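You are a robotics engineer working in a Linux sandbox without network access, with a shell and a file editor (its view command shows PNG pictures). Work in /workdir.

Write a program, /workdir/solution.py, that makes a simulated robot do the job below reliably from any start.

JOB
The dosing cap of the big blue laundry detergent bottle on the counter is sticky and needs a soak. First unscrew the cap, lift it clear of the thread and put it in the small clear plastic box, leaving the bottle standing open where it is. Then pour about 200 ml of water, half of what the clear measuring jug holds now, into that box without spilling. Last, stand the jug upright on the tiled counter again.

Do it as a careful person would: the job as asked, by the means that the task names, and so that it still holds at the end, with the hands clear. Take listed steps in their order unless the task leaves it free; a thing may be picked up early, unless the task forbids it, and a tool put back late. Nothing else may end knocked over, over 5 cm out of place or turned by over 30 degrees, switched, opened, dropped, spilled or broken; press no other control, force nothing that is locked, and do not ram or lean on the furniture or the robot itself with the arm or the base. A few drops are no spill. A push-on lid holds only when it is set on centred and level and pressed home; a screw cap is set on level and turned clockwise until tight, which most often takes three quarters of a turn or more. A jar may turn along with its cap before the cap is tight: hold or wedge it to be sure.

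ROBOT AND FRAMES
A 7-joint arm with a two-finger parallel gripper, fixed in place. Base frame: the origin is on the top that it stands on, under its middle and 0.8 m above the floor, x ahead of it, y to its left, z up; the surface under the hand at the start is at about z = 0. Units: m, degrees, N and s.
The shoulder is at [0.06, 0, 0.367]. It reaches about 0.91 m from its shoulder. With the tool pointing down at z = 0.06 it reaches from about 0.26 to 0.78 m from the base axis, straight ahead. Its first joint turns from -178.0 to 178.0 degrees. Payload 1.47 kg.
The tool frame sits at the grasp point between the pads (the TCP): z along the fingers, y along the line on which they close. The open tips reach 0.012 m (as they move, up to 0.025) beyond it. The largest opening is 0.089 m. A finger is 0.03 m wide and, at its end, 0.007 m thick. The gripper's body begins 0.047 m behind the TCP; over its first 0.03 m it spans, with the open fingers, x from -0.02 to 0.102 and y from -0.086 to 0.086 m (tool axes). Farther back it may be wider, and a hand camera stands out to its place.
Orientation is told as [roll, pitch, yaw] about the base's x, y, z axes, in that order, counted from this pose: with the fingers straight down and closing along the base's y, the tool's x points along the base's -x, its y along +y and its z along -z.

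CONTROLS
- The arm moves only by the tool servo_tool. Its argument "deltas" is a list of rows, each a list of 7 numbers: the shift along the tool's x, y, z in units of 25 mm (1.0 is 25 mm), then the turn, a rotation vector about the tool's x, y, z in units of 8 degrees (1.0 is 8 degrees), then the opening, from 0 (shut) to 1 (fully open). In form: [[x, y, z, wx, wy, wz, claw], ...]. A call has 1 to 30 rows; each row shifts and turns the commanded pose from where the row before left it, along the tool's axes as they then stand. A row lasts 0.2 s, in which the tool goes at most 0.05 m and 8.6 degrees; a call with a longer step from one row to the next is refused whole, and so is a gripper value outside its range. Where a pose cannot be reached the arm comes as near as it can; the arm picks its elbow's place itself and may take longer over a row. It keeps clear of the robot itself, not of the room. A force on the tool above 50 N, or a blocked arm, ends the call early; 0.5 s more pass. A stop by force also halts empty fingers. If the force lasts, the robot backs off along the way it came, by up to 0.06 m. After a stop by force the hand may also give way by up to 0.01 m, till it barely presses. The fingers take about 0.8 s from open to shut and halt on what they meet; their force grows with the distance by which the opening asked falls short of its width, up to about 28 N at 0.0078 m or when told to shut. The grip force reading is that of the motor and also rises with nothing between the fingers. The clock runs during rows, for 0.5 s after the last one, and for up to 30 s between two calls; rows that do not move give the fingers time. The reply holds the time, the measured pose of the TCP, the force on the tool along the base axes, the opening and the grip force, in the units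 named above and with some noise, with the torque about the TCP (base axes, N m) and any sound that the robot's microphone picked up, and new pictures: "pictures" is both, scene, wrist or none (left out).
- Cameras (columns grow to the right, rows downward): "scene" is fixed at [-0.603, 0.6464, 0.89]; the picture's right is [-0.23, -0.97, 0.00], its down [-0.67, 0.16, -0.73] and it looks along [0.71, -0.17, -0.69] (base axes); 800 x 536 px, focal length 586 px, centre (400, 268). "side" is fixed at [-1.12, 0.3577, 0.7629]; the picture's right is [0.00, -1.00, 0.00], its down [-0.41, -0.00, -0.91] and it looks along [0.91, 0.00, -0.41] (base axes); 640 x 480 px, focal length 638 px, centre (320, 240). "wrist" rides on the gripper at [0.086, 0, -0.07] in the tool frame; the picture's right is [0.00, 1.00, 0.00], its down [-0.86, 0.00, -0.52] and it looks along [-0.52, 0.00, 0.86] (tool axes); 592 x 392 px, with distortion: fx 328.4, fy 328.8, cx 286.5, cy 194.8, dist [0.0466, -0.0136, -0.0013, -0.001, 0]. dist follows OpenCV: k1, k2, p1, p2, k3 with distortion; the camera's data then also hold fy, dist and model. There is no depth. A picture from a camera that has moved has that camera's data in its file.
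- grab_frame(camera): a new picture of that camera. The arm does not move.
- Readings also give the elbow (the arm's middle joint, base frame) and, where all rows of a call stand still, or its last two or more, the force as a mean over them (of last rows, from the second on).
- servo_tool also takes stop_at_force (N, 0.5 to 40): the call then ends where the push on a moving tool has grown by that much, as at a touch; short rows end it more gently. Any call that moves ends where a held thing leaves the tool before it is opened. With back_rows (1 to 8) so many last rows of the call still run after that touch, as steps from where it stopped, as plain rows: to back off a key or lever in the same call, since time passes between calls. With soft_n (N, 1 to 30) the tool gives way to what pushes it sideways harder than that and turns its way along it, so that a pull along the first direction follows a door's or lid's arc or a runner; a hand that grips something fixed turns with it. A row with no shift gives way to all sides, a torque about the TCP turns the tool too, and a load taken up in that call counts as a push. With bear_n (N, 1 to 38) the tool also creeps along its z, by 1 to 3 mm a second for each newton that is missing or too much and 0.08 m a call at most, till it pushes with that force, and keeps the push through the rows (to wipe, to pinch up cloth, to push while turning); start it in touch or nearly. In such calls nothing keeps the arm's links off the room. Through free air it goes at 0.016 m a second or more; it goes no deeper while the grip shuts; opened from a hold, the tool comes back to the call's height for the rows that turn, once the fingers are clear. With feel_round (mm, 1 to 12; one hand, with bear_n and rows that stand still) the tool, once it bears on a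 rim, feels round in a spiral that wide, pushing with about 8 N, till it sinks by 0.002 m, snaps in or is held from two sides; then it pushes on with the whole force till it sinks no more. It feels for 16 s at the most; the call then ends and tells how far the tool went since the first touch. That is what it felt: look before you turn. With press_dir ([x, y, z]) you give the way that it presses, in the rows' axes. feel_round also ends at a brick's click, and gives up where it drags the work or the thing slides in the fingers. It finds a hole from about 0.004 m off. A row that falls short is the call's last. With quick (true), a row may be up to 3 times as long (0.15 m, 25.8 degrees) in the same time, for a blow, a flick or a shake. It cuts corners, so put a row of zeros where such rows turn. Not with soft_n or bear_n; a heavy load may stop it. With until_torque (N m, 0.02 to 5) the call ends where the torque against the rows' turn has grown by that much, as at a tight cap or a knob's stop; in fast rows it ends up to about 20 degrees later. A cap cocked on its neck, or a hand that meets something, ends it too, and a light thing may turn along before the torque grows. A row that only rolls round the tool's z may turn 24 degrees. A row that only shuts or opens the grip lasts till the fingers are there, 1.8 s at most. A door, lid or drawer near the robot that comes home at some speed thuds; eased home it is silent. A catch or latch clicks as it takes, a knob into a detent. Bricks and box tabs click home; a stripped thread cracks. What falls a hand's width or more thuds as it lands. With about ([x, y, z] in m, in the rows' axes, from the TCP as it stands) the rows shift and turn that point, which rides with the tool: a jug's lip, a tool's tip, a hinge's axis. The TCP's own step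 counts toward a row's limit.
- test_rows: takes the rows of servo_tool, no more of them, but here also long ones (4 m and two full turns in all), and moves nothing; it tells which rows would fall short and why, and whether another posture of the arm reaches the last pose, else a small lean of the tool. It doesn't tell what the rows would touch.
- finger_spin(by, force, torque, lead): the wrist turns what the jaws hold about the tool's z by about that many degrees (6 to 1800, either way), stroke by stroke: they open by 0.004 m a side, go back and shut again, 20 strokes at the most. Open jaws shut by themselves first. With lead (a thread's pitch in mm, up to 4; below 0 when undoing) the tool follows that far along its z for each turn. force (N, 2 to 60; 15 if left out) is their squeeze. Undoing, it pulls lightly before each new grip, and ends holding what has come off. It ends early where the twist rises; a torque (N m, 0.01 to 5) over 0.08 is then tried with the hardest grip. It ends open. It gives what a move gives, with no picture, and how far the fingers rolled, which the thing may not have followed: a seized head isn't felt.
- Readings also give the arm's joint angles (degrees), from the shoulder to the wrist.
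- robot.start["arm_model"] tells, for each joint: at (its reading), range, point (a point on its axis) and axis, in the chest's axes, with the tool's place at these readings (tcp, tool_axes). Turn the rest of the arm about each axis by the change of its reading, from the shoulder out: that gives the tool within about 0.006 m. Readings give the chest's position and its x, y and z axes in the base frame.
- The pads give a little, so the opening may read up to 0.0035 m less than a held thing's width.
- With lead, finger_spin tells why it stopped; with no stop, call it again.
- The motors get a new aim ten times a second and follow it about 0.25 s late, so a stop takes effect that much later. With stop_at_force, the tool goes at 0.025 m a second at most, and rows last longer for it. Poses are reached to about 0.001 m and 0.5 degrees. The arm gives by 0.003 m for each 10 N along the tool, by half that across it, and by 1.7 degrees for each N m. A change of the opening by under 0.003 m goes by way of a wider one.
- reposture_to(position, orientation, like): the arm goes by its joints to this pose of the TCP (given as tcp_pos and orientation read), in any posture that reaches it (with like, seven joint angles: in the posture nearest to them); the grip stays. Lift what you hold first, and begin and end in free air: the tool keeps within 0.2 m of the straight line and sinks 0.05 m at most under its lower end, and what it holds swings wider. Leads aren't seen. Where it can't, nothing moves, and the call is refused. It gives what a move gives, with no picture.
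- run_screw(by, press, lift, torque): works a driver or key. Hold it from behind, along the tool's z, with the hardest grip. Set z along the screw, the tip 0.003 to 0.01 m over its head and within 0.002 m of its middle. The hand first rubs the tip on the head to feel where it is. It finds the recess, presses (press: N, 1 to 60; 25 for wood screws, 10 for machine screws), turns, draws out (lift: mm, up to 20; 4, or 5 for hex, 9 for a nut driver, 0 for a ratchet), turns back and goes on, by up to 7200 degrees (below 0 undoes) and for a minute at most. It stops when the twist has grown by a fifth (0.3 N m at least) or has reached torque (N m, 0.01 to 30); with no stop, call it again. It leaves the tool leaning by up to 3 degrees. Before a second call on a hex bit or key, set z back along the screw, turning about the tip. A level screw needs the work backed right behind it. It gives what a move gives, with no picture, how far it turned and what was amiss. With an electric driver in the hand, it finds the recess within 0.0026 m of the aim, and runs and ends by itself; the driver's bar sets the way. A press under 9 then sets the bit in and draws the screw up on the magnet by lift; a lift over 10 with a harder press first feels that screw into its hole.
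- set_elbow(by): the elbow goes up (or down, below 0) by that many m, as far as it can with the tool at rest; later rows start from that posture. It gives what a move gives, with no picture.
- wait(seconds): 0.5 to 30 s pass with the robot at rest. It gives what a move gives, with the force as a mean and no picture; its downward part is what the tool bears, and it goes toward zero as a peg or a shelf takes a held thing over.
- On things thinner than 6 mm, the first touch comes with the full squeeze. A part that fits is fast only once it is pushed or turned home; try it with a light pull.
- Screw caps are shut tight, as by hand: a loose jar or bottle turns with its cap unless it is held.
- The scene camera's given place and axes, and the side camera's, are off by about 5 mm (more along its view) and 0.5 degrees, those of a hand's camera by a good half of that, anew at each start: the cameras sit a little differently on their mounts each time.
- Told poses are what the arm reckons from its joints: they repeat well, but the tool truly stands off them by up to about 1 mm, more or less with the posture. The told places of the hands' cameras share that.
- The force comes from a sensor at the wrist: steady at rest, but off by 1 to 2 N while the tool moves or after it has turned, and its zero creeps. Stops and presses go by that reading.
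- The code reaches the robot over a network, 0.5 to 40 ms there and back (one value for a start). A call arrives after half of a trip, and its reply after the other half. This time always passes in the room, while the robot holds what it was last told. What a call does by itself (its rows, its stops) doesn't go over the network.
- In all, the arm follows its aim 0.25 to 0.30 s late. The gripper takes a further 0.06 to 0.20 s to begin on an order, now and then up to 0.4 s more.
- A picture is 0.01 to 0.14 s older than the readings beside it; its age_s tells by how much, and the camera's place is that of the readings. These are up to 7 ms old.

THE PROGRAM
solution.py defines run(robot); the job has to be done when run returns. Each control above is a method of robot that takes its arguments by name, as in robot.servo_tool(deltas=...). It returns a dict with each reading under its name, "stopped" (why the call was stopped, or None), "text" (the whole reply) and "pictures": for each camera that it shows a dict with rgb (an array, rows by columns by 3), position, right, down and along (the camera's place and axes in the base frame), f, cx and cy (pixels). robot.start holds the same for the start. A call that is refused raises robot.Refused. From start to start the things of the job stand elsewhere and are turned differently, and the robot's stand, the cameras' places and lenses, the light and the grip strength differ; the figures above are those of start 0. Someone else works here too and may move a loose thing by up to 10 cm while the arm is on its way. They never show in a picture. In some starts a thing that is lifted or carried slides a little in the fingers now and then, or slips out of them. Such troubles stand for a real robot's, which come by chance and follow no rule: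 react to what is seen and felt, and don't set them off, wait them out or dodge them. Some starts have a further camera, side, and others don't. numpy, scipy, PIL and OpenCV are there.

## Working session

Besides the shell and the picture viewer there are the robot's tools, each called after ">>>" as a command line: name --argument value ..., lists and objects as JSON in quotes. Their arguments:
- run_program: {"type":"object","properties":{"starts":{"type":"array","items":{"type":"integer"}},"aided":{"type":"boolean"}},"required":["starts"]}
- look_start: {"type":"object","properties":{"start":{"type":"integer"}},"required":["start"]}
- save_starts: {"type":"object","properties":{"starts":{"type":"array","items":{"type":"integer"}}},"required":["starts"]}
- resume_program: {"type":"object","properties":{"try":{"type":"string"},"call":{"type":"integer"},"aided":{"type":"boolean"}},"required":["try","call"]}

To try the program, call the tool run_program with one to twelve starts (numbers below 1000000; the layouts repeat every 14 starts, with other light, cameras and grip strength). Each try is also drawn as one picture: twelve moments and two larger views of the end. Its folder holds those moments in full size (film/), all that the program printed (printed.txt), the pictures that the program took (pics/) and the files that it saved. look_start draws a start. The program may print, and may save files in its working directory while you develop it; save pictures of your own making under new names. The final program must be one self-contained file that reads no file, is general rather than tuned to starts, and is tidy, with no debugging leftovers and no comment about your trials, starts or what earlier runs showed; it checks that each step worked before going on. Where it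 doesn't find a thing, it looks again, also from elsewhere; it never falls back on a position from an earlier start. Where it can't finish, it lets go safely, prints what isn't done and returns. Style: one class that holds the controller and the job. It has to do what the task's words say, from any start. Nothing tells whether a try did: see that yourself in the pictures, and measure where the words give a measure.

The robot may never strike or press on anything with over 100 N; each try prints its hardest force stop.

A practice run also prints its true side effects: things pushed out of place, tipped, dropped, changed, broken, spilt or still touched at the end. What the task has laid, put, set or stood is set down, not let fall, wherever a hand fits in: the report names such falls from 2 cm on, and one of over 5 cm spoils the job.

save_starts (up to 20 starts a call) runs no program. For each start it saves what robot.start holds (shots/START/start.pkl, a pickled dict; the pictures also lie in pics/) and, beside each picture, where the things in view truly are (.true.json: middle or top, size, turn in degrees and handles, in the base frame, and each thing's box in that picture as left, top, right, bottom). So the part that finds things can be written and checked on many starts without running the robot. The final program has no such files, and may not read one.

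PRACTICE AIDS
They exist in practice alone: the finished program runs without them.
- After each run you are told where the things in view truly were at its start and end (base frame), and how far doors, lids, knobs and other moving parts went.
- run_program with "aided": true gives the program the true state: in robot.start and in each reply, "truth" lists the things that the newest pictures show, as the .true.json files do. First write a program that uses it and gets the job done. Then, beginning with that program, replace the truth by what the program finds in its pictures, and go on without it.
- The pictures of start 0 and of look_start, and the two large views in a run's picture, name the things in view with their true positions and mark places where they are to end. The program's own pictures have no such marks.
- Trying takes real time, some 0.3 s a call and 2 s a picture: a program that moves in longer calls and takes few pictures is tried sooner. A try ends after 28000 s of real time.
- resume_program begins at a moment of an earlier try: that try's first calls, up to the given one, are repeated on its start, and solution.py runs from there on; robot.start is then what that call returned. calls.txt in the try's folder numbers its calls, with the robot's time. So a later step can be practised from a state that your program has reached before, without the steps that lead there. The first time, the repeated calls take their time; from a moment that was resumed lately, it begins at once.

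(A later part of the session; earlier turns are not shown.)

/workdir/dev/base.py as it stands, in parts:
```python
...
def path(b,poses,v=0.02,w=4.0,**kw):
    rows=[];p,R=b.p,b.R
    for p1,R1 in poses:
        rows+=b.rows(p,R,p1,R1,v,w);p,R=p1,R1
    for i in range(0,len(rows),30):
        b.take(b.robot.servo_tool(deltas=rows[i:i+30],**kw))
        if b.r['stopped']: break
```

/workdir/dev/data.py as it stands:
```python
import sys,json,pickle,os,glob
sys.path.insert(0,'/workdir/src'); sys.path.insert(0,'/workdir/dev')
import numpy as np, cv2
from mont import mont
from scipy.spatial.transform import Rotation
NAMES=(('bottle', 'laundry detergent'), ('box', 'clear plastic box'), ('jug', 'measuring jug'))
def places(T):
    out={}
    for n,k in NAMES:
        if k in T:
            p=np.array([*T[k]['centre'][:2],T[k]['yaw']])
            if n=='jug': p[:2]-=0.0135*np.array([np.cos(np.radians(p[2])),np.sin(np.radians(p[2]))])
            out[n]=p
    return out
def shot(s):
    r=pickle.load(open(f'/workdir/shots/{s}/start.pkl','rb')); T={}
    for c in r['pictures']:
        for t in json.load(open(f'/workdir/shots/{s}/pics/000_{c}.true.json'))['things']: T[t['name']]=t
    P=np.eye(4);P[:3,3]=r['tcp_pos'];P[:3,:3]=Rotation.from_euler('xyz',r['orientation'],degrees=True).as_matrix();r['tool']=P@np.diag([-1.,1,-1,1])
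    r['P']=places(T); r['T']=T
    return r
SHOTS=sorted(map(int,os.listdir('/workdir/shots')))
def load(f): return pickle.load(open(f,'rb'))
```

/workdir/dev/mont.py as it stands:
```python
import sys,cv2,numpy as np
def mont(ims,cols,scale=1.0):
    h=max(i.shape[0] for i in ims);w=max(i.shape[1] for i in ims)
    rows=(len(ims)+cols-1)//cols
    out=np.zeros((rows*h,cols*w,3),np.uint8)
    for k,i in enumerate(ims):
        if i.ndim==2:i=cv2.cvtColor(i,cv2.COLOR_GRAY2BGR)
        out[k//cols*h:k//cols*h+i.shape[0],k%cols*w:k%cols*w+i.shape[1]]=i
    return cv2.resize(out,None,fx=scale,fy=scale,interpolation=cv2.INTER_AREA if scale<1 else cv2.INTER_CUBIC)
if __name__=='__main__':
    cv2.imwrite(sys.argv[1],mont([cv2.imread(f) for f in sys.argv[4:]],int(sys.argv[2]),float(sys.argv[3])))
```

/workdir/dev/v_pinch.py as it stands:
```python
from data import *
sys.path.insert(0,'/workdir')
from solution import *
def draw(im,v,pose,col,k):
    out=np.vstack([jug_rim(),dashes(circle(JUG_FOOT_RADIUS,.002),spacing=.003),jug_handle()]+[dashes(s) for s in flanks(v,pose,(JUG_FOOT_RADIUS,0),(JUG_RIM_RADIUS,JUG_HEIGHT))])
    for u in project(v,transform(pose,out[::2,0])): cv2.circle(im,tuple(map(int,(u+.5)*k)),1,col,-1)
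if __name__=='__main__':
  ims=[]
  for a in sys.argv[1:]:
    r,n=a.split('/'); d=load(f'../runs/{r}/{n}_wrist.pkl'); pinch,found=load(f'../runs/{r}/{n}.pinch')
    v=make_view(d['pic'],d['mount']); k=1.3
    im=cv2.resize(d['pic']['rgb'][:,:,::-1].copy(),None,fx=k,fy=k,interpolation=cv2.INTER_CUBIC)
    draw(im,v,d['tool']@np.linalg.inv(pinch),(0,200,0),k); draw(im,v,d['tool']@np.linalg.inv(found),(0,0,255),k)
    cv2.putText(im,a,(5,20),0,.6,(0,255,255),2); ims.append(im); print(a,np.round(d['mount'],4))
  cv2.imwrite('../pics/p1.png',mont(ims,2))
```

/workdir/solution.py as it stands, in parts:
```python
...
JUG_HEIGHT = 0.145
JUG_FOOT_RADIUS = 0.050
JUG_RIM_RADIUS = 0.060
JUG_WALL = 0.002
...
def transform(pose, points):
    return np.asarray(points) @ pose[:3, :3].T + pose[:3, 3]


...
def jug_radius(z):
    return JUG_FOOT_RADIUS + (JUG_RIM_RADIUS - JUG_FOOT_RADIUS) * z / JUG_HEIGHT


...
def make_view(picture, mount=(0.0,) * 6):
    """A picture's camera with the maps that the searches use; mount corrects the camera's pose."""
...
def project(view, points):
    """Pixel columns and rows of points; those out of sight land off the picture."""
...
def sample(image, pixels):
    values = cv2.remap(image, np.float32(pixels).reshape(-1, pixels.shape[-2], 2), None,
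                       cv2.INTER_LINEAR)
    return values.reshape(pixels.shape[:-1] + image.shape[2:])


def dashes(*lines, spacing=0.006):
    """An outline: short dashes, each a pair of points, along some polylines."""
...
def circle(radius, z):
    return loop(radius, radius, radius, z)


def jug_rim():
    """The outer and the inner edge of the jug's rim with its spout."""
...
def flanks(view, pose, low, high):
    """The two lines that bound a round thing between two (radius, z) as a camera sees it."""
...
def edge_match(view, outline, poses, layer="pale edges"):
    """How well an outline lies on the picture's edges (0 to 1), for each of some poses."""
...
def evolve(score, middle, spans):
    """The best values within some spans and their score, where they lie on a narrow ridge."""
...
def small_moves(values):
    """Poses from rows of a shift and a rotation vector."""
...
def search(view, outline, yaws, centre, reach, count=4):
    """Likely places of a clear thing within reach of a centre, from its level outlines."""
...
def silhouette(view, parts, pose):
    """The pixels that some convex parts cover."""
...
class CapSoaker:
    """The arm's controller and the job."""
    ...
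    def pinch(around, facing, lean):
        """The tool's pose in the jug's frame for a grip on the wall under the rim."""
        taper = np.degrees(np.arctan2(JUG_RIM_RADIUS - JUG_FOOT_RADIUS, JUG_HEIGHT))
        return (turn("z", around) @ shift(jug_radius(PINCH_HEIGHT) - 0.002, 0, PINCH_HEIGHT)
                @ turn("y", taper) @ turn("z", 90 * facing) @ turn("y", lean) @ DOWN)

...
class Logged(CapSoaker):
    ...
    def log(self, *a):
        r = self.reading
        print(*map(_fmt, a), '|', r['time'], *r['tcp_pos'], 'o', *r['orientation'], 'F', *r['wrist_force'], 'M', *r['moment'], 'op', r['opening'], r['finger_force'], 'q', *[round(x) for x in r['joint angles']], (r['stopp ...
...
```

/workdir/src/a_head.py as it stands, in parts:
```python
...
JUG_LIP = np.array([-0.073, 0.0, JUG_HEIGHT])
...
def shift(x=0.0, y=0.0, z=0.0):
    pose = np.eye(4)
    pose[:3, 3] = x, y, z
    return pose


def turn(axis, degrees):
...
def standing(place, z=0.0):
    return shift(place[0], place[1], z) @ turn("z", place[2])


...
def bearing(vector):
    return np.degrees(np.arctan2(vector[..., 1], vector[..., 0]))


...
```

```bash
cd /workdir/dev && cat > held_data.py <<'E'
from data import *
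sys.path.insert(0,'/workdir')
from solution import *
import re
def cases():
    """(run, file, pic, mount, tool, planned pinch, truth) for every picture of a held jug"""
    out=[]
    MO={r:np.r_[m[:3],0,0,m[3]] for r,m in load('mounts.pkl').items()}
    for r in MO:
        m=re.search(r'plans \[\(\S+ \S+ (\(.*?\))',open(r+'/log.txt').read()) if os.path.exists(r+'/log.txt') else None
        if not m: continue
        pn=CapSoaker.pinch(*eval(m[1])); seq=[]
        for f in sorted(glob.glob(r+'/*jug.pkl')):
            d=load(f)
            if d['held']=='jug' and d['opening']>.002: seq.append((f[8:-8],d['pic'],MO[r],d['tool'],pn,d['T'].get('measuring jug')))
        if seq: out.append(seq)
    for r in sorted(glob.glob('../runs/*')):
        fs=sorted(glob.glob(r+'/*.pinch')); seq=[]; last=-9
        for f in fs:
            n=int(os.path.basename(f)[:-6]); d=load(f[:-6]+'_wrist.pkl')
            if n>last+4:
                pn=load(f)[0]
                if seq: out.append(seq)
                seq=[]
            last=n
            T={t['name']:t for t in (d['truth'] or [])} if not isinstance(d['truth'],dict) else {t['name']:t for c in d['truth'].values() for t in c}
            seq.append((f[8:-6],d['pic'],d['mount'],d['tool'],pn,T.get('measuring jug')))
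        if seq: out.append(seq)
    return out
E
cat > h2.py <<'E'
from held_data import *
from multiprocessing import Pool
from v_pinch import draw
import time
def teal_edges(view):
    slope=np.dstack([cv2.Scharr(view['teal'],-1,*way) for way in ((1,0),(0,1))])/32
    view['teal edges']=slope/(cv2.dilate(np.linalg.norm(slope,axis=2),np.ones((5,5)))+0.006)[...,None]
def shoreline(poses,levels):
    rays=circle(1.0,0.0); up=poses[:,2,:3]; slope=up@rays.T
    r0=jug_radius(0)-JUG_WALL; k=jug_radius(1)-jug_radius(0)
    z=(up[:,2:]*levels[:,None]-r0*slope)/(k*slope+up[:,2:])
    pts=(r0+k*z)[...,None]*rays; pts[...,2]=z
    return pts@poses[:,:3,:3].transpose(0,2,1)+poses[:,None,:3,3],((z>0.008)&(z<0.115))[:,1:]
def shore_match(view,poses,levels):
    pts,ok=shoreline(poses,levels); px=project(view,pts)
    along=np.diff(px,axis=1); along/=np.linalg.norm(along,axis=-1,keepdims=True)+1e-9
    edge=sample(view['teal edges'],(px[:,1:]+px[:,:-1])/2)
    across=edge[...,0]*along[...,1]-edge[...,1]*along[...,0]
    return (np.maximum(across-np.abs((edge*along).sum(-1)),0)*ok).mean(1)
W=float(os.environ.get('W',1)); WF=float(os.environ.get('WF',.5))
def fit_held(view,tool,pinch,lv=(.035,.025)):
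    teal_edges(view)
    wall=np.r_[(jug_radius(1)-jug_radius(0))*pinch[:2,3]/np.linalg.norm(pinch[:2,3]),1]
    def pinches(v):
        return small_moves(v[:,:1]*(0,0,0,0,0,1))@small_moves(v[:,1:2]*(*wall,0,0,0))@pinch@small_moves(np.insert(v[:,2:6],[0,1],0,axis=1))
    jug=tool@np.linalg.inv(pinch); rim=jug_rim()
    foot=dashes(circle(JUG_FOOT_RADIUS,0.002),spacing=0.003)
    mouth=cv2.erode(silhouette(view,[rim[:,0]],jug),np.ones((15,15)))
    foot=foot[sample(mouth,project(view,transform(jug,foot[:,0])))==0]
    sides=flanks(view,jug,(JUG_FOOT_RADIUS,0),(JUG_RIM_RADIUS,JUG_HEIGHT))
    outline=np.vstack([rim,foot]+[dashes(s) for s in sides])
    outline=outline[sample(np.ones_like(mouth),project(view,transform(jug,outline[:,0])))>0]
    def parts(v):
        poses=tool@np.linalg.inv(pinches(v)); return edge_match(view,outline,poses),shore_match(view,poses,v[:,6])
    def fit(v):
        a,b=parts(v); return a+W*b
    v,s=evolve(fit,(0,.006,0,0,0,0,lv[0]),(10,.012,.0015,2,9,1.5,lv[1]))
    return pinches(v[None])[0],v,[x[0] for x in parts(v[None])]
def one(seq):
    out=seq[0][0]; ims=[]; errs=[]
    for name,pic,mount,tool,pn,T in seq:
        view=make_view(pic,mount); t=time.process_time(); p,v,sc=fit_held(view,tool,pn); J=tool@np.linalg.inv(p); tilt=np.degrees(np.arccos(J[2,2]))
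        out+=f'\n   {name[-2:]} t{tilt:5.1f} s {sc[0]:.2f} {sc[1]:.2f} ar {v[0]:5.1f} z {1000*v[1]:5.1f} y {1000*v[2]:4.1f} r {v[3]:4.1f} {v[4]:4.1f} {v[5]:4.1f} lv {1000*v[6]:.1f}'
        if T:
            e=1000*(transform(J,(.0135,0,.0725))-T["centre"]); h=np.array(T['handles'][0])-T['centre']; tt=np.degrees(np.arcsin(h[2]/np.linalg.norm(h)))-5.2
            tt=T['tilt'] if T['tilt']>20 else tt
            et=np.degrees(np.arcsin(J[2,0]))-tt; out+=f' | {et:4.1f} {e.round().astype(int)}'; errs.append((tilt,et,*e))
        k=1.3; im=cv2.resize(pic['rgb'][:,:,::-1].copy(),None,fx=k,fy=k,interpolation=cv2.INTER_CUBIC); draw(im,view,J,(0,0,255),k)
        pts,ok=shoreline(J[None],v[6:7])
        for u in project(view,pts[0,1:][ok[0]]): cv2.circle(im,tuple(map(int,(u+.5)*k)),1,(0,255,255),-1)
        cv2.putText(im,name,(5,20),0,.6,(0,255,255),2); cv2.imwrite('/tmp/held/'+name.replace('/','_')+'.png',im)
    return out,errs
if __name__=='__main__':
    cv2.setNumThreads(1); os.makedirs('/tmp/held',exist_ok=True)
    C=[c for c in cases() if len(sys.argv)<2 or re.search(sys.argv[1],c[0][0])]
    with Pool(2) as p: R=p.map(one,C,1)
    print(*[r[0] for r in R],sep='\n')
    E=np.array([e for r in R for e in r[1]])
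    for lo,hi in ((0,20),(20,55),(55,90)):
        if len(E): e=E[(E[:,0]>=lo)&(E[:,0]<hi),1:]; print(lo,len(e),'mean',e.mean(0).round(1),'sd',e.std(0).round(1),'max',abs(e).max(0).round(1))
E
export OMP_NUM_THREADS=1; time python h2.py '012_start(1|2|4|5|7)/|020_start(3|6)'
```

```text
012_start1/19
   19 t  2.8 s 0.28 0.46 ar  -5.7 z   6.5 y  0.9 r  1.2 -2.2  1.4 lv 58.8 | -1.8 [-3  2 -5]
   20 t  3.9 s 0.31 0.45 ar  -5.0 z   9.8 y  1.2 r  1.0 -3.3  1.5 lv 59.6 | -1.0 [-2  1 -6]
   21 t 46.6 s 0.36 0.24 ar  -8.4 z  10.3 y  0.9 r  0.4 -3.2  1.5 lv 57.4 | -2.1 [ 2  5 -5]
   22 t 60.4 s 0.34 0.13 ar  -0.4 z  11.7 y  1.3 r  0.5 -3.3  1.5 lv 29.2 | -1.6 [ 4  6 -5]
   23 t  5.7 s 0.33 0.42 ar  -1.8 z  17.0 y  0.1 r  0.2 -5.8  1.3 lv 44.5 | -0.3 [-2  1 -7]
012_start2/22
   22 t  0.7 s 0.30 0.42 ar   7.9 z   6.0 y -0.1 r  1.1 -0.8 -1.4 lv 59.8 | -1.2 [-1 -3 -7]
   23 t  1.4 s 0.31 0.42 ar   0.7 z   6.0 y -1.3 r  0.7 -1.6 -1.2 lv 58.0 |  0.3 [ 0 -1 -4]
   24 t 47.0 s 0.34 0.19 ar   9.4 z   9.5 y -0.8 r  0.1 -2.9  0.8 lv 54.8 | -1.8 [-6  1 -4]
   25 t 62.2 s 0.38 0.02 ar   1.2 z  17.2 y -0.9 r  0.6 -2.1 -1.2 lv 59.3 |  0.1 [-14   1  -7]
   26 t  6.5 s 0.33 0.37 ar   6.5 z  13.5 y -1.5 r -0.7 -6.8  1.5 lv 43.8 | -1.2 [  0   0 -10]
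012_start4/19
   19 t  0.8 s 0.31 0.30 ar   0.5 z  -1.0 y  1.1 r -0.8  0.3  0.6 lv 55.2 |  0.5 [0 2 0]
   20 t  0.6 s 0.37 0.29 ar  -2.0 z  -0.3 y  0.6 r -0.7  0.0 -0.1 lv 55.9 | -0.4 [1 1 0]
   21 t 46.0 s 0.40 0.09 ar  -1.9 z   3.4 y  1.5 r  0.0 -3.6 -0.5 lv 54.3 |  0.0 [ 1  2 -1]
   22 t 60.4 s 0.36 0.04 ar  -3.4 z   3.4 y  1.1 r  0.0 -3.6 -0.4 lv 27.6 |  0.3 [ 1  1 -1]
   23 t  3.3 s 0.39 0.23 ar  -1.8 z   3.9 y  1.0 r -0.1 -3.4 -0.9 lv 42.3 |  0.5 [0 1 0]
012_start5/19
   19 t  0.9 s 0.41 0.29 ar   2.5 z   0.5 y -0.9 r  0.7 -0.2  0.0 lv 55.9 | -0.8 [ 1 -1  0]
   20 t  0.5 s 0.35 0.34 ar   3.2 z   6.2 y  0.0 r  0.6  0.1  1.2 lv 55.3 |  0.4 [-2 -2  0]
   21 t 49.4 s 0.37 0.10 ar   3.5 z  10.3 y -0.1 r  0.3 -0.5  0.2 lv 52.3 | -0.7 [-2 -1  0]
   22 t 63.5 s 0.31 0.04 ar  -1.9 z  10.9 y -0.3 r  0.2 -0.6  0.5 lv 42.3 | -0.6 [-1  0  1]
   23 t  0.8 s 0.35 0.26 ar  -0.7 z   9.9 y -0.1 r  0.6 -0.3  0.8 lv 33.6 |  0.3 [0 0 0]
012_start7/19
   19 t  2.0 s 0.40 0.49 ar   2.3 z   6.2 y -0.6 r -1.0 -1.4 -1.1 lv 59.0 | -1.6 [-1 -2 -6]
   20 t  1.6 s 0.37 0.46 ar   2.7 z   6.0 y -1.5 r -0.8 -1.3 -1.2 lv 59.5 | -1.2 [-2  0 -6]
   21 t 48.6 s 0.39 0.24 ar   5.7 z   8.7 y -1.5 r -0.8 -1.1 -0.9 lv 56.7 | -1.7 [-1 -7 -6]
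   22 t 62.1 s 0.35 0.08 ar   3.3 z  14.4 y -0.9 r -0.4 -1.0 -1.5 lv 24.9 | -1.2 [  0 -13  -7]
   23 t  0.8 s 0.39 0.45 ar  -0.4 z  13.9 y -0.7 r  0.1 -0.3 -1.3 lv 45.4 | -0.4 [ -2   0 -14]
020_start3/24
   24 t  4.2 s 0.27 0.38 ar   4.8 z  12.9 y -1.5 r  1.0 -4.2 -1.5 lv 58.9
   26 t 43.6 s 0.29 0.24 ar  -3.1 z  13.7 y -1.5 r  0.8 -4.4 -1.2 lv 60.0
   27 t 58.7 s 0.32 0.11 ar   6.9 z  13.7 y -1.4 r  0.6 -4.6 -1.2 lv 37.5
   28 t 62.0 s 0.30 0.11 ar  10.0 z  13.2 y -1.0 r  0.7 -4.6 -1.3 lv 19.8
   29 t 62.8 s 0.30 0.10 ar   8.7 z  12.8 y -1.1 r  0.6 -4.7 -1.5 lv 13.0
   30 t 42.7 s 0.21 0.29 ar   0.1 z  13.2 y -1.2 r  0.7 -5.7 -1.5 lv 35.4
020_start6/21
   21 t  1.7 s 0.26 0.47 ar  -8.7 z   5.0 y  0.7 r -0.3 -1.4  1.4 lv 60.0
   23 t 36.9 s 0.23 0.44 ar  -9.3 z   4.9 y  1.2 r -1.2 -0.1  1.5 lv 59.8
   24 t 54.2 s 0.27 0.16 ar  -8.5 z   6.6 y  0.8 r  0.6  0.5  1.5 lv 49.8
   25 t 29.1 s 0.24 0.47 ar  -8.7 z   3.6 y  1.0 r -1.0 -1.0  1.5 lv 58.1
020_start6/31
   31 t  1.6 s 0.28 0.47 ar  -8.4 z   5.6 y  0.9 r -0.5 -1.6  1.1 lv 60.0
   33 t 44.6 s 0.28 0.28 ar  -8.2 z  13.7 y  1.5 r  1.0  0.2  1.4 lv 59.5
   34 t 61.2 s 0.28 0.09 ar  -9.4 z  16.0 y  1.5 r  1.8 -0.5  1.2 lv 32.3
   35 t 64.9 s 0.29 0.05 ar  -6.1 z  17.2 y  1.5 r -0.5 -0.5  1.5 lv 15.6
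   36 t 46.5 s 0.25 0.29 ar  -2.9 z  17.9 y  1.5 r -1.1  0.6  1.5 lv 43.1
0 15 mean [-0.5 -0.9  0.  -4.3] sd [0.8 1.1 1.4 4.4] max [ 1.8  2.6  2.7 13.9]
20 5 mean [-1.3 -1.5  0.1 -3.2] sd [0.8 2.7 4.2 2.4] max [2.1 6.1 7.2 5.6]
55 5 mean [-0.6 -1.8 -1.1 -3.9] sd [0.7 6.1 6.3 3.3] max [ 1.6 13.5 13.   7.4]
real	0m24.323s
user	0m44.327s
sys	0m0.257s
```

```bash
cd /workdir/dev && cat > h3.py <<'E'
from held_data import *
def true_pose(tool,pn,T):
    wall=np.r_[(jug_radius(1)-jug_radius(0))*pn[:2,3]/np.linalg.norm(pn[:2,3]),1]
    def J(v): return tool@np.linalg.inv(turn('z',v[0])@shift(*(wall*v[1]/1000))@pn@small_moves([[0,v[2]/1000,0,*v[3:6]]])[0])
    def res(v):
        j=J(v); return np.r_[2000*(transform(j,(.0135,0,.0725))-T['centre']),1500*(transform(j,(.0935,0,.08))-T['handles'][0]),2*(np.degrees(np.arccos(min(j[2,2],1)))-T['tilt'])*(T['tilt']>10),v[2],v[3],v[5]]
    v=optimize.least_squares(res,np.zeros(6)+.1).x
    return J(v),v
if __name__=='__main__':
  ims=[]
  for seq in cases():
    for name,pic,mount,tool,pn,T in seq:
        if name in ('012_start7/19','012_start1/19','012_start4/19','012_start2/22'):
            v=make_view(pic,mount); J,x=true_pose(tool,pn,T); print(name,x.round(1),mount.round(4)); k=3
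            im=cv2.resize(pic['rgb'][:,:,::-1].copy(),None,fx=k,fy=k,interpolation=cv2.INTER_CUBIC)
            out=np.vstack([jug_rim(),dashes(circle(JUG_FOOT_RADIUS,.002),spacing=.003)])
            for u in project(v,transform(J,out[:,0])): cv2.circle(im,tuple(map(int,(u+.5)*k)),2,(0,0,255),-1)
            c=project(v,transform(J,JUG_LIP))*k; x0=int(np.clip(c[0]-(600 if c[0]>900 else 250),0,im.shape[1]-850)); y0=int(np.clip(c[1]-80,0,400))
            ims.append(im[y0:y0+750,x0:x0+850])
  cv2.imwrite('../pics/p1.png',mont(ims,2))
E
python h3.py
```

```text
012_start1/19 [-0.6 -0.6  0.4 -0.8 -0.8  1. ] [-0.001   0.0014 -0.001   0.      0.      0.0625]
012_start2/22 [ 0.3 -1.1 -0.4  0.9 -0.1 -1.1] [ 0.0022 -0.0013 -0.0022  0.      0.     -0.125 ]
012_start4/19 [-0.8  0.   0.4 -0.4  0.1 -1. ] [-2.80e-03  1.60e-03 -1.00e-04  0.00e+00  0.00e+00 -3.75e-01]
012_start7/19 [ 0.2 -1.4 -0.2  0.9 -0.9 -0.6] [-0.004  -0.0006  0.0039  0.      0.     -0.375 ]
```

View /workdir/pics/p1.png

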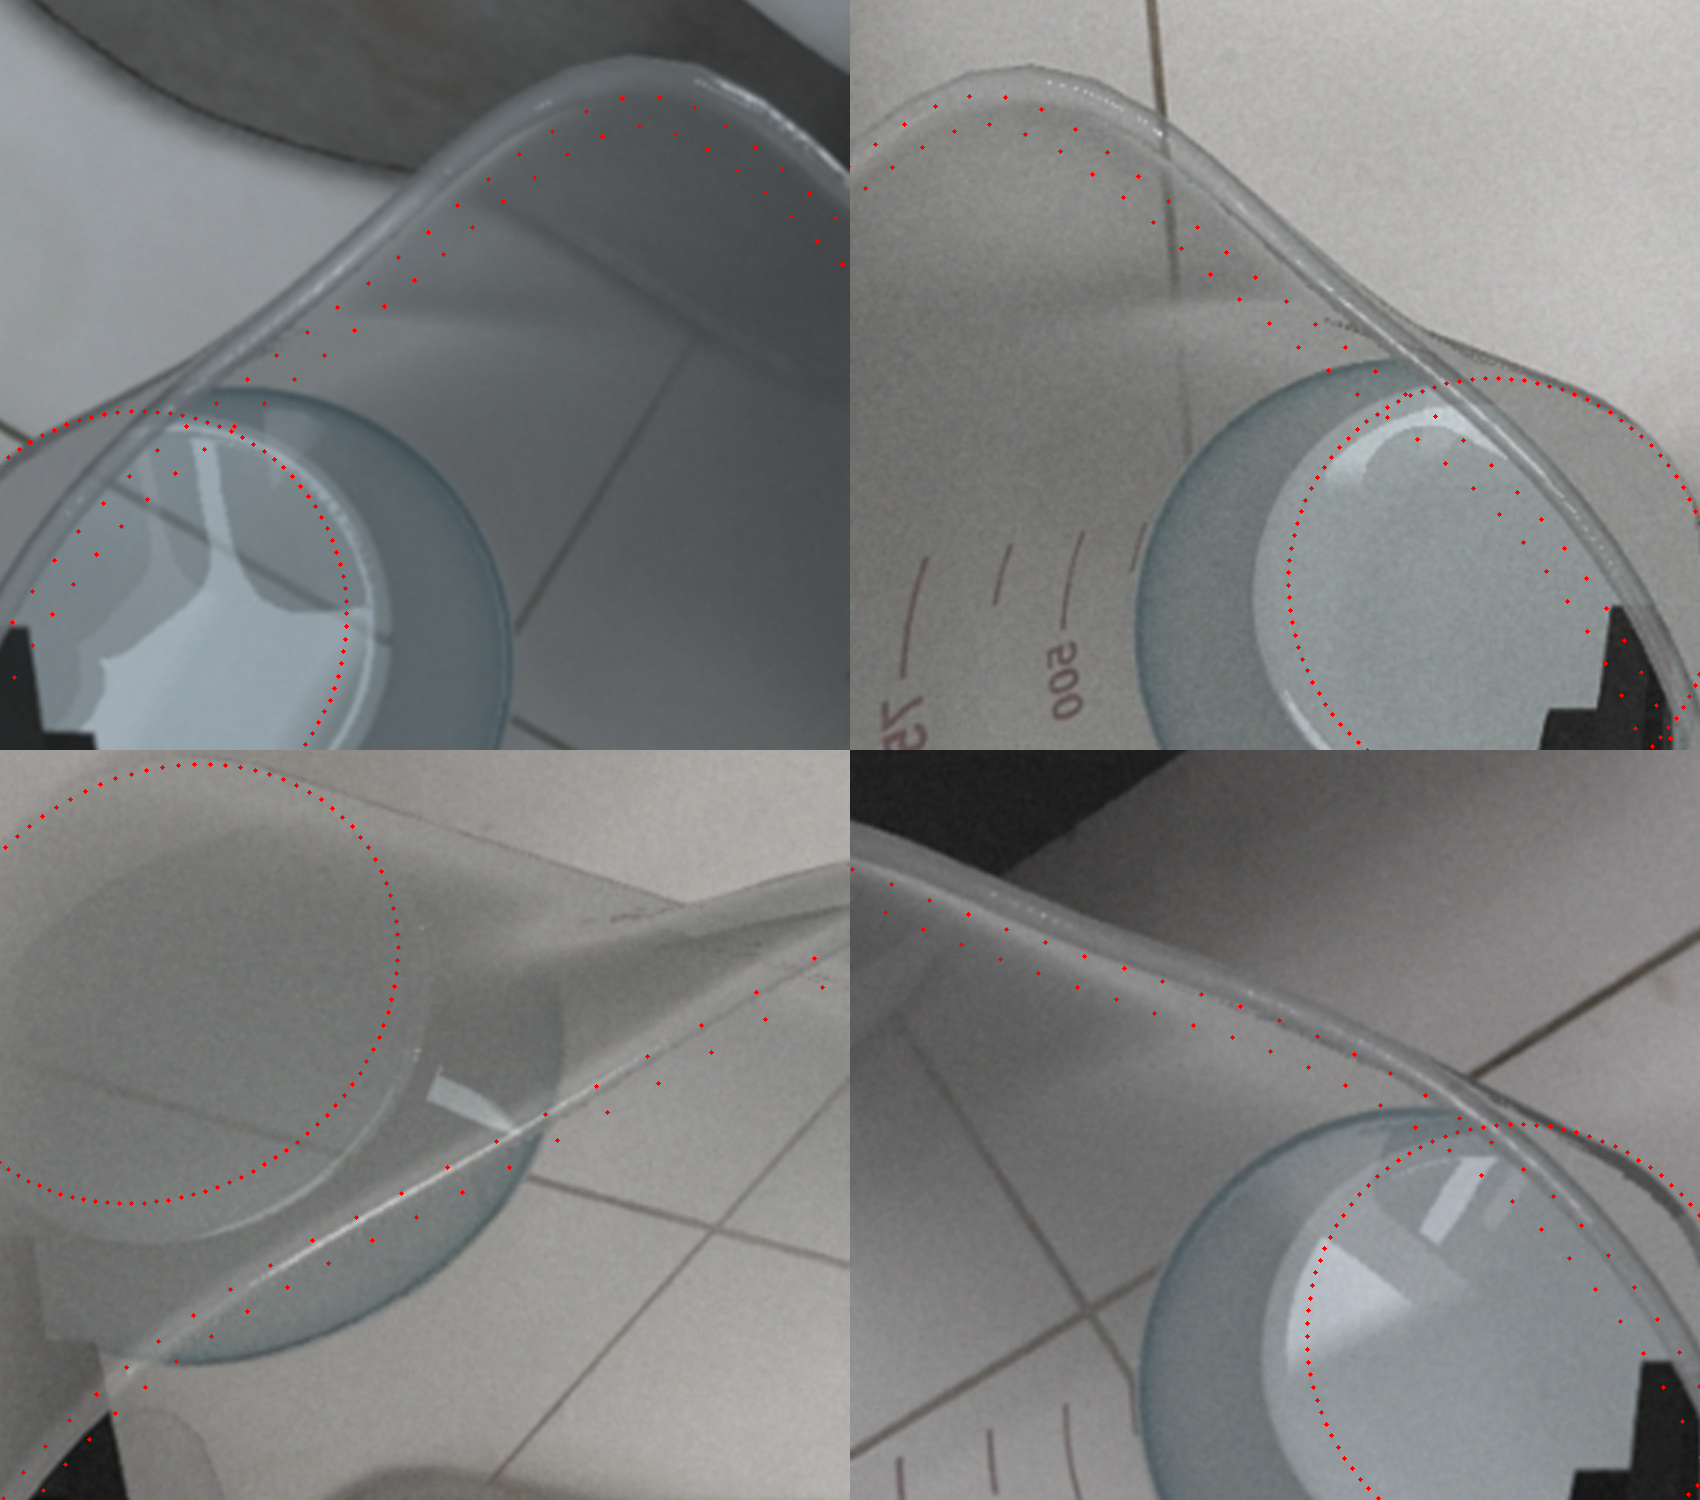

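```bash
cd /workdir/dev && cat > h4.py <<'E'
from h3 import *
A=np.arange(-180,180,1.); Rr=np.arange(.052,.080,.0002)
groups={}
for seq in cases():
    for name,pic,mount,tool,pn,T in seq:
        if T:
            J,x=true_pose(tool,pn,T); lean=round(np.degrees(np.arccos(-pn[2,2]))/12)
            groups.setdefault(f'lean{lean}',[]).append((make_view(pic,mount),J))
MO={r:np.r_[m[:3],0,0,m[3]] for r,m in load('mounts.pkl').items()}
for r in MO:
    for f in sorted(glob.glob(r+'/*jug.pkl')):
        d=load(f)
        if d['held'] is None and 'jug' in d['P'] and d['T']['measuring jug']['tilt']==0:
            groups.setdefault('far' if d['tool'][2,3]>.23 else 'mid' if d['tool'][2,3]>.14 else 'at',[]).append((make_view(d['pic'],MO[r]),standing(d['P']['jug'])))
ims=[]
for g,L in sorted(groups.items()):
    acc=0;cnt=0
    for v,J in L:
        P=np.stack([-np.cos(np.radians(A))*Rr[:,None],np.sin(np.radians(A))*Rr[:,None],np.full((len(Rr),len(A)),.1445)],-1)
        px=project(v,transform(J,P)); t=np.gradient(px,axis=1); t/=np.linalg.norm(t,axis=-1,keepdims=True)+1e-9
        e=sample(v['edges'],px); acc=acc+np.linalg.norm(e,axis=-1); cnt=cnt+sample(np.ones(v['blue'].shape,np.float32),px)
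    acc=acc+acc[:,::-1]; cnt=cnt+cnt[:,::-1]
    m=(acc/np.maximum(cnt,1))[:,180:]; im=cv2.cvtColor(np.uint8(np.clip(m*330,0,255)),cv2.COLOR_GRAY2BGR); im=cv2.resize(im,None,fx=4,fy=3,interpolation=cv2.INTER_LINEAR)
    for r in (55,60,65,70,75): cv2.line(im,(0,int((r-52)*15)),(720,int((r-52)*15)),(0,160,0),1); cv2.putText(im,str(r),(690,int((r-52)*15)),0,.5,(0,255,255),1)
    for a in range(0,180,20): cv2.putText(im,'|'+str(a),(a*4-2,410),0,.45,(0,255,255),1)
    for p in jug_rim()[:,0]:
        if p[1]>0: cv2.circle(im,(int((180-bearing(p))*4),int((np.hypot(*p[:2])*1000-52)*15)),1,(0,0,255),-1)
    cv2.putText(im,f'{g} {len(L)}',(400,380),0,.7,(0,255,255),2); ims.append(im)
cv2.imwrite('../pics/p1.png',mont(ims,2))
E
python h4.py
```

```text
(no output)
```

View /workdir/pics/p1.png

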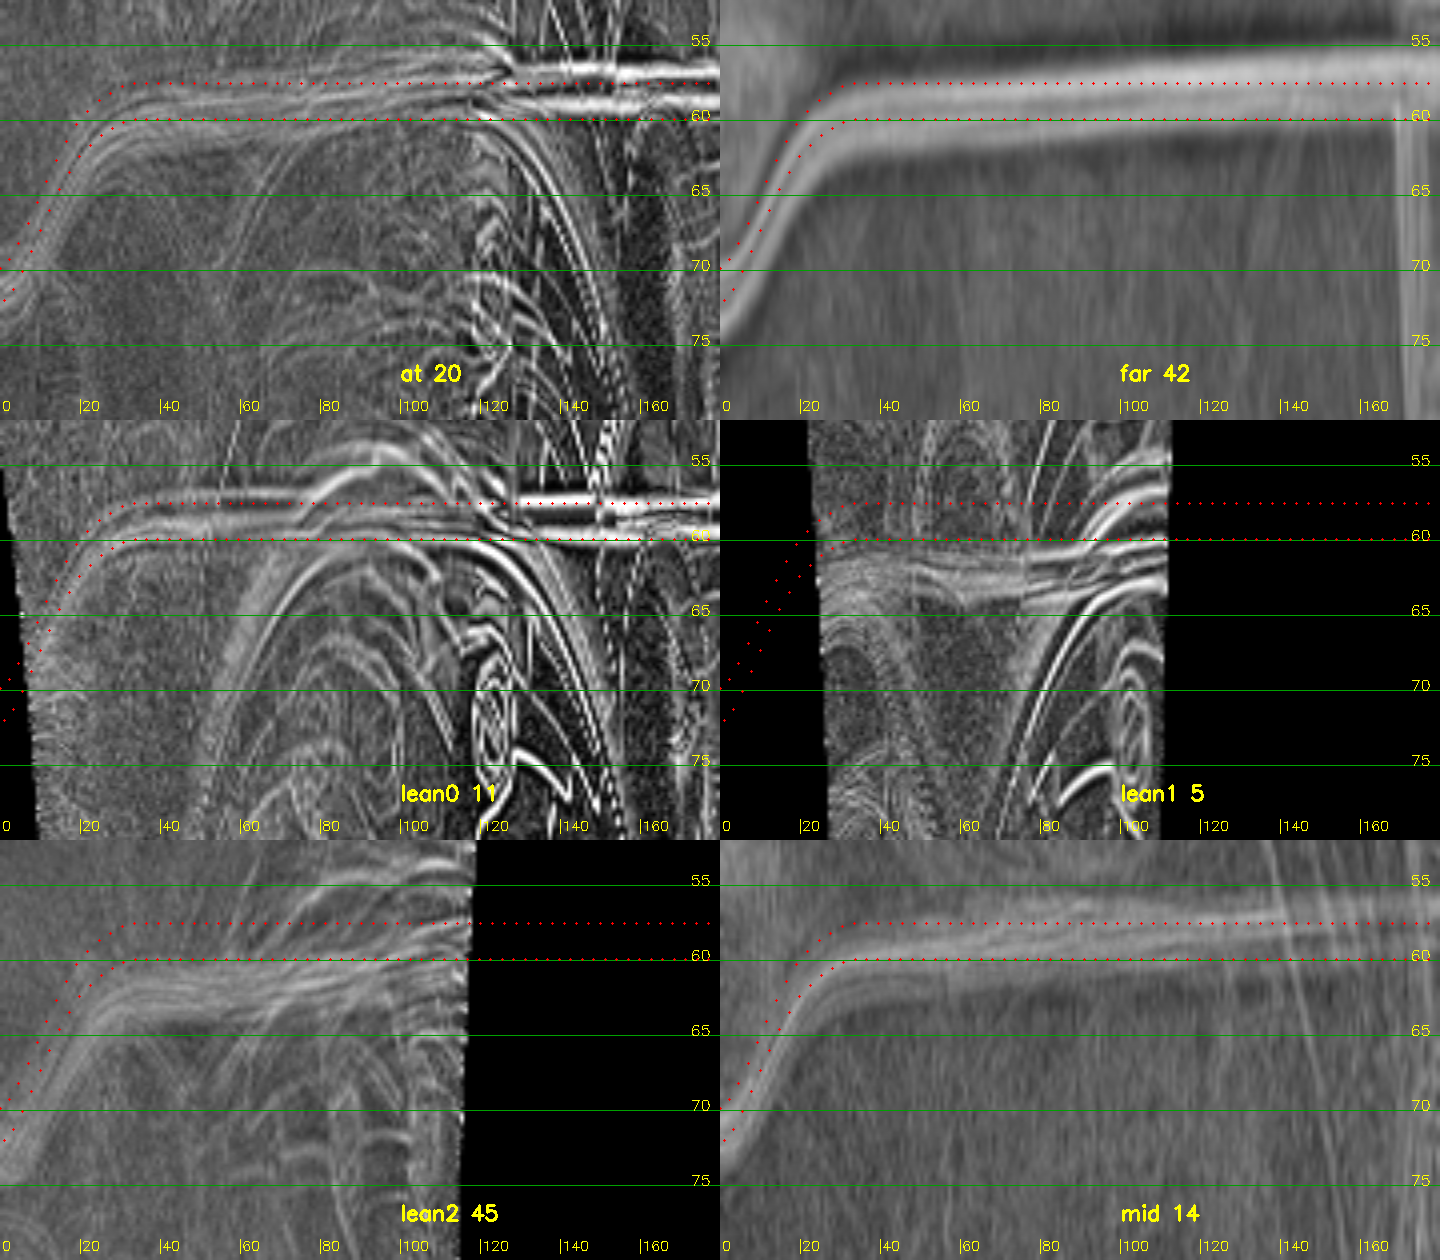

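```bash
cd /workdir/dev && sed -i 's/(\.0135,0,\.0725)/(.0147,0,.0725)/; s/(\.0935,0,\.08)/(.0947,0,.08)/' h2.py h3.py && sed -i 's/0\.0135\*/0.0147*/' data.py && sed -i 's/(10,.012,.0015,2,9,1.5,lv\[1\])/(10,.012,.005,4,9,4,lv[1])/' h2.py && export OMP_NUM_THREADS=1; time python h2.py '012_start(1|2|4|5|7|8)/|020_start(3|6)'
```

```text
012_start1/19
   19 t  0.9 s 0.42 0.44 ar   2.7 z   1.4 y  0.7 r -0.9 -0.2  4.0 lv 56.7 |  0.2 [-1  0  0]
   20 t  2.2 s 0.41 0.42 ar   3.1 z   2.8 y  0.8 r -0.9 -2.0  3.8 lv 55.3 |  0.4 [ 0 -1  1]
   21 t 46.7 s 0.36 0.28 ar  -6.1 z   8.7 y  0.8 r  0.1 -3.2  2.4 lv 55.6 | -1.8 [ 1  5 -4]
   22 t 60.5 s 0.31 0.16 ar  -0.4 z  -1.6 y  2.2 r  0.3 -3.3  3.1 lv 19.1 | -1.5 [-4 -4  2]
   23 t  4.9 s 0.36 0.42 ar  -0.2 z  11.2 y  0.1 r -0.8 -5.1  3.1 lv 40.5 |  0.5 [-2  1 -1]
012_start2/22
   22 t  1.0 s 0.41 0.41 ar   0.9 z   1.5 y -2.4 r  1.2 -0.0 -3.8 lv 57.2 | -0.3 [-1  0 -2]
   23 t  2.2 s 0.38 0.42 ar   2.4 z   6.9 y -3.0 r -0.4 -2.2 -0.8 lv 58.7 | -0.3 [-2 -1 -5]
   24 t 47.3 s 0.32 0.25 ar   3.8 z   5.9 y -5.0 r -1.3 -2.7 -0.5 lv 54.4 | -0.8 [-3 -2  0]
   25 t 62.4 s 0.44 0.04 ar  -1.6 z   3.5 y -2.6 r  0.7 -2.0 -3.1 lv 19.3 |  0.3 [-1 -1 -1]
   26 t  5.9 s 0.37 0.36 ar   1.9 z   5.2 y -2.8 r -0.3 -6.3 -0.7 lv 38.0 | -0.6 [-1 -2 -2]
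012_start4/19
   19 t  3.8 s 0.27 0.27 ar  -0.8 z  -4.6 y  0.5 r  1.7  3.3  1.5 lv 46.0 |  3.6 [ 1 -2  7]
   20 t  0.5 s 0.37 0.29 ar  -2.1 z  -0.3 y  0.6 r -0.7  0.0 -0.1 lv 56.0 | -0.4 [0 0 0]
   21 t 46.0 s 0.40 0.09 ar  -1.9 z   3.4 y  1.4 r -0.0 -3.6 -0.6 lv 54.3 |  0.0 [0 1 0]
   22 t 60.4 s 0.36 0.04 ar  -3.4 z   3.4 y  1.1 r  0.0 -3.6 -0.4 lv 27.7 |  0.2 [1 0 0]
   23 t  3.4 s 0.39 0.22 ar  -1.9 z   4.1 y  1.0 r -0.1 -3.4 -1.0 lv 42.4 |  0.4 [0 0 0]
012_start5/19
   19 t  0.9 s 0.40 0.29 ar   2.5 z   0.6 y -0.9 r  0.7 -0.2  0.1 lv 56.0 | -0.8 [1 1 0]
   20 t  0.6 s 0.34 0.35 ar   2.7 z   6.3 y  0.1 r  0.7  0.2  1.1 lv 55.4 |  0.5 [-1 -3  0]
   21 t 49.4 s 0.37 0.10 ar   3.5 z  10.3 y -0.1 r  0.3 -0.5  0.2 lv 52.3 | -0.7 [-2 -2  1]
   22 t 63.5 s 0.31 0.04 ar  -1.9 z  10.8 y -0.3 r  0.3 -0.7  0.5 lv 42.4 | -0.6 [ 0 -1  2]
   23 t  0.8 s 0.34 0.26 ar  -1.0 z   9.7 y -0.1 r  0.6 -0.2  0.7 lv 33.4 |  0.4 [ 0 -1  1]
012_start7/19
   19 t  0.5 s 0.47 0.48 ar  -0.1 z  -0.4 y  0.1 r  0.9 -0.1 -3.0 lv 54.9 |  0.1 [ 0 -1  0]
   20 t  0.6 s 0.42 0.47 ar  -1.9 z   1.2 y -1.2 r  0.3 -0.3 -2.7 lv 56.2 | -0.1 [ 0 -1 -2]
   21 t 51.2 s 0.36 0.27 ar   1.2 z  -0.0 y  0.4 r -2.0  2.3 -4.0 lv 41.0 |  1.1 [-6  0  3]
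   22 t 63.2 s 0.39 0.09 ar  -0.6 z   4.6 y -0.9 r -0.6  0.5 -3.6 lv 10.4 |  0.2 [-2 -4 -1]
   23 t  1.2 s 0.43 0.44 ar   1.0 z   3.3 y -1.5 r -0.0 -0.3 -2.2 lv 36.8 | -0.5 [-1  0 -3]
012_start8/19
   19 t  0.8 s 0.40 0.39 ar   0.1 z   0.4 y -1.8 r  1.5 -0.6 -4.0 lv 56.1 | -0.4 [ 0  1 -2]
   20 t  0.8 s 0.39 0.38 ar  -0.2 z   2.5 y -3.7 r  1.3 -0.7 -4.0 lv 57.9 | -0.3 [ 0  2 -4]
   21 t 48.6 s 0.31 0.26 ar   0.2 z  -0.9 y -5.0 r  0.2 -1.4 -3.3 lv 51.3 | -1.5 [1 3 1]
   22 t 62.7 s 0.32 0.13 ar  -0.3 z   4.9 y -3.7 r  0.6 -1.3 -3.1 lv 14.4 | -1.4 [ 5  0 -2]
   23 t  0.6 s 0.36 0.38 ar  -2.9 z  14.7 y -2.0 r  1.3 -1.0 -2.5 lv 44.6 | -0.4 [ -1   1 -16]
020_start3/24
   24 t  3.5 s 0.37 0.41 ar   7.6 z   9.8 y -3.7 r  0.9 -3.6 -3.6 lv 56.8
   26 t 43.8 s 0.37 0.28 ar   9.5 z  13.5 y -4.1 r  0.1 -4.2 -2.3 lv 60.0
   27 t 59.6 s 0.39 0.11 ar   9.5 z  10.7 y -3.5 r  0.7 -3.9 -3.6 lv 35.6
   28 t 63.1 s 0.42 0.10 ar   8.7 z   9.4 y -2.9 r  1.0 -3.7 -4.0 lv 15.9
   29 t 63.6 s 0.41 0.09 ar   9.1 z   9.9 y -3.3 r  0.7 -4.0 -4.0 lv 10.0
   30 t 44.7 s 0.37 0.27 ar   8.1 z  17.1 y -2.2 r  1.1 -3.8 -3.6 lv 37.1
020_start6/21
   21 t  2.5 s 0.37 0.44 ar  -1.6 z   0.8 y  2.0 r  0.8  0.1  4.0 lv 53.6
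   23 t 38.4 s 0.38 0.50 ar  -0.7 z   0.2 y  2.4 r  0.1  1.4  4.0 lv 52.3
   24 t 54.6 s 0.37 0.14 ar  -5.4 z   1.3 y  2.3 r  0.8  0.7  4.0 lv 45.9
   25 t 30.1 s 0.35 0.49 ar  -2.7 z  -1.1 y  2.7 r -1.1 -0.1  3.9 lv 54.2
020_start6/31
   31 t  1.4 s 0.37 0.45 ar  -2.3 z   3.5 y  3.0 r -0.2 -1.0  2.8 lv 59.0
   33 t 45.1 s 0.37 0.30 ar  -4.6 z   3.0 y  2.4 r  0.4  0.6  3.3 lv 51.5
   34 t 62.3 s 0.37 0.09 ar  -3.4 z  -0.3 y  1.9 r  0.4  0.4  3.9 lv 19.9
   35 t 62.7 s 0.28 0.10 ar  -8.3 z   5.3 y  2.8 r  1.3 -2.7  1.8 lv 11.0
   36 t 45.8 s 0.37 0.27 ar  -5.1 z   3.2 y  2.5 r  1.0 -0.2  3.6 lv 26.5
0 18 mean [ 0.1 -0.4 -0.3 -1.5] sd [0.9 0.7 1.2 4.4] max [ 3.6  1.7  2.5 16.4]
20 6 mean [-0.6 -1.5  0.7  0.2] sd [1.  2.6 2.4 2. ] max [1.8 6.2 4.7 3.7]
55 6 mean [-0.5 -0.  -1.5 -0. ] sd [0.8 2.8 1.7 1.4] max [1.5 5.4 3.8 2. ]
real	0m26.734s
user	0m47.740s
sys	0m0.338s
```

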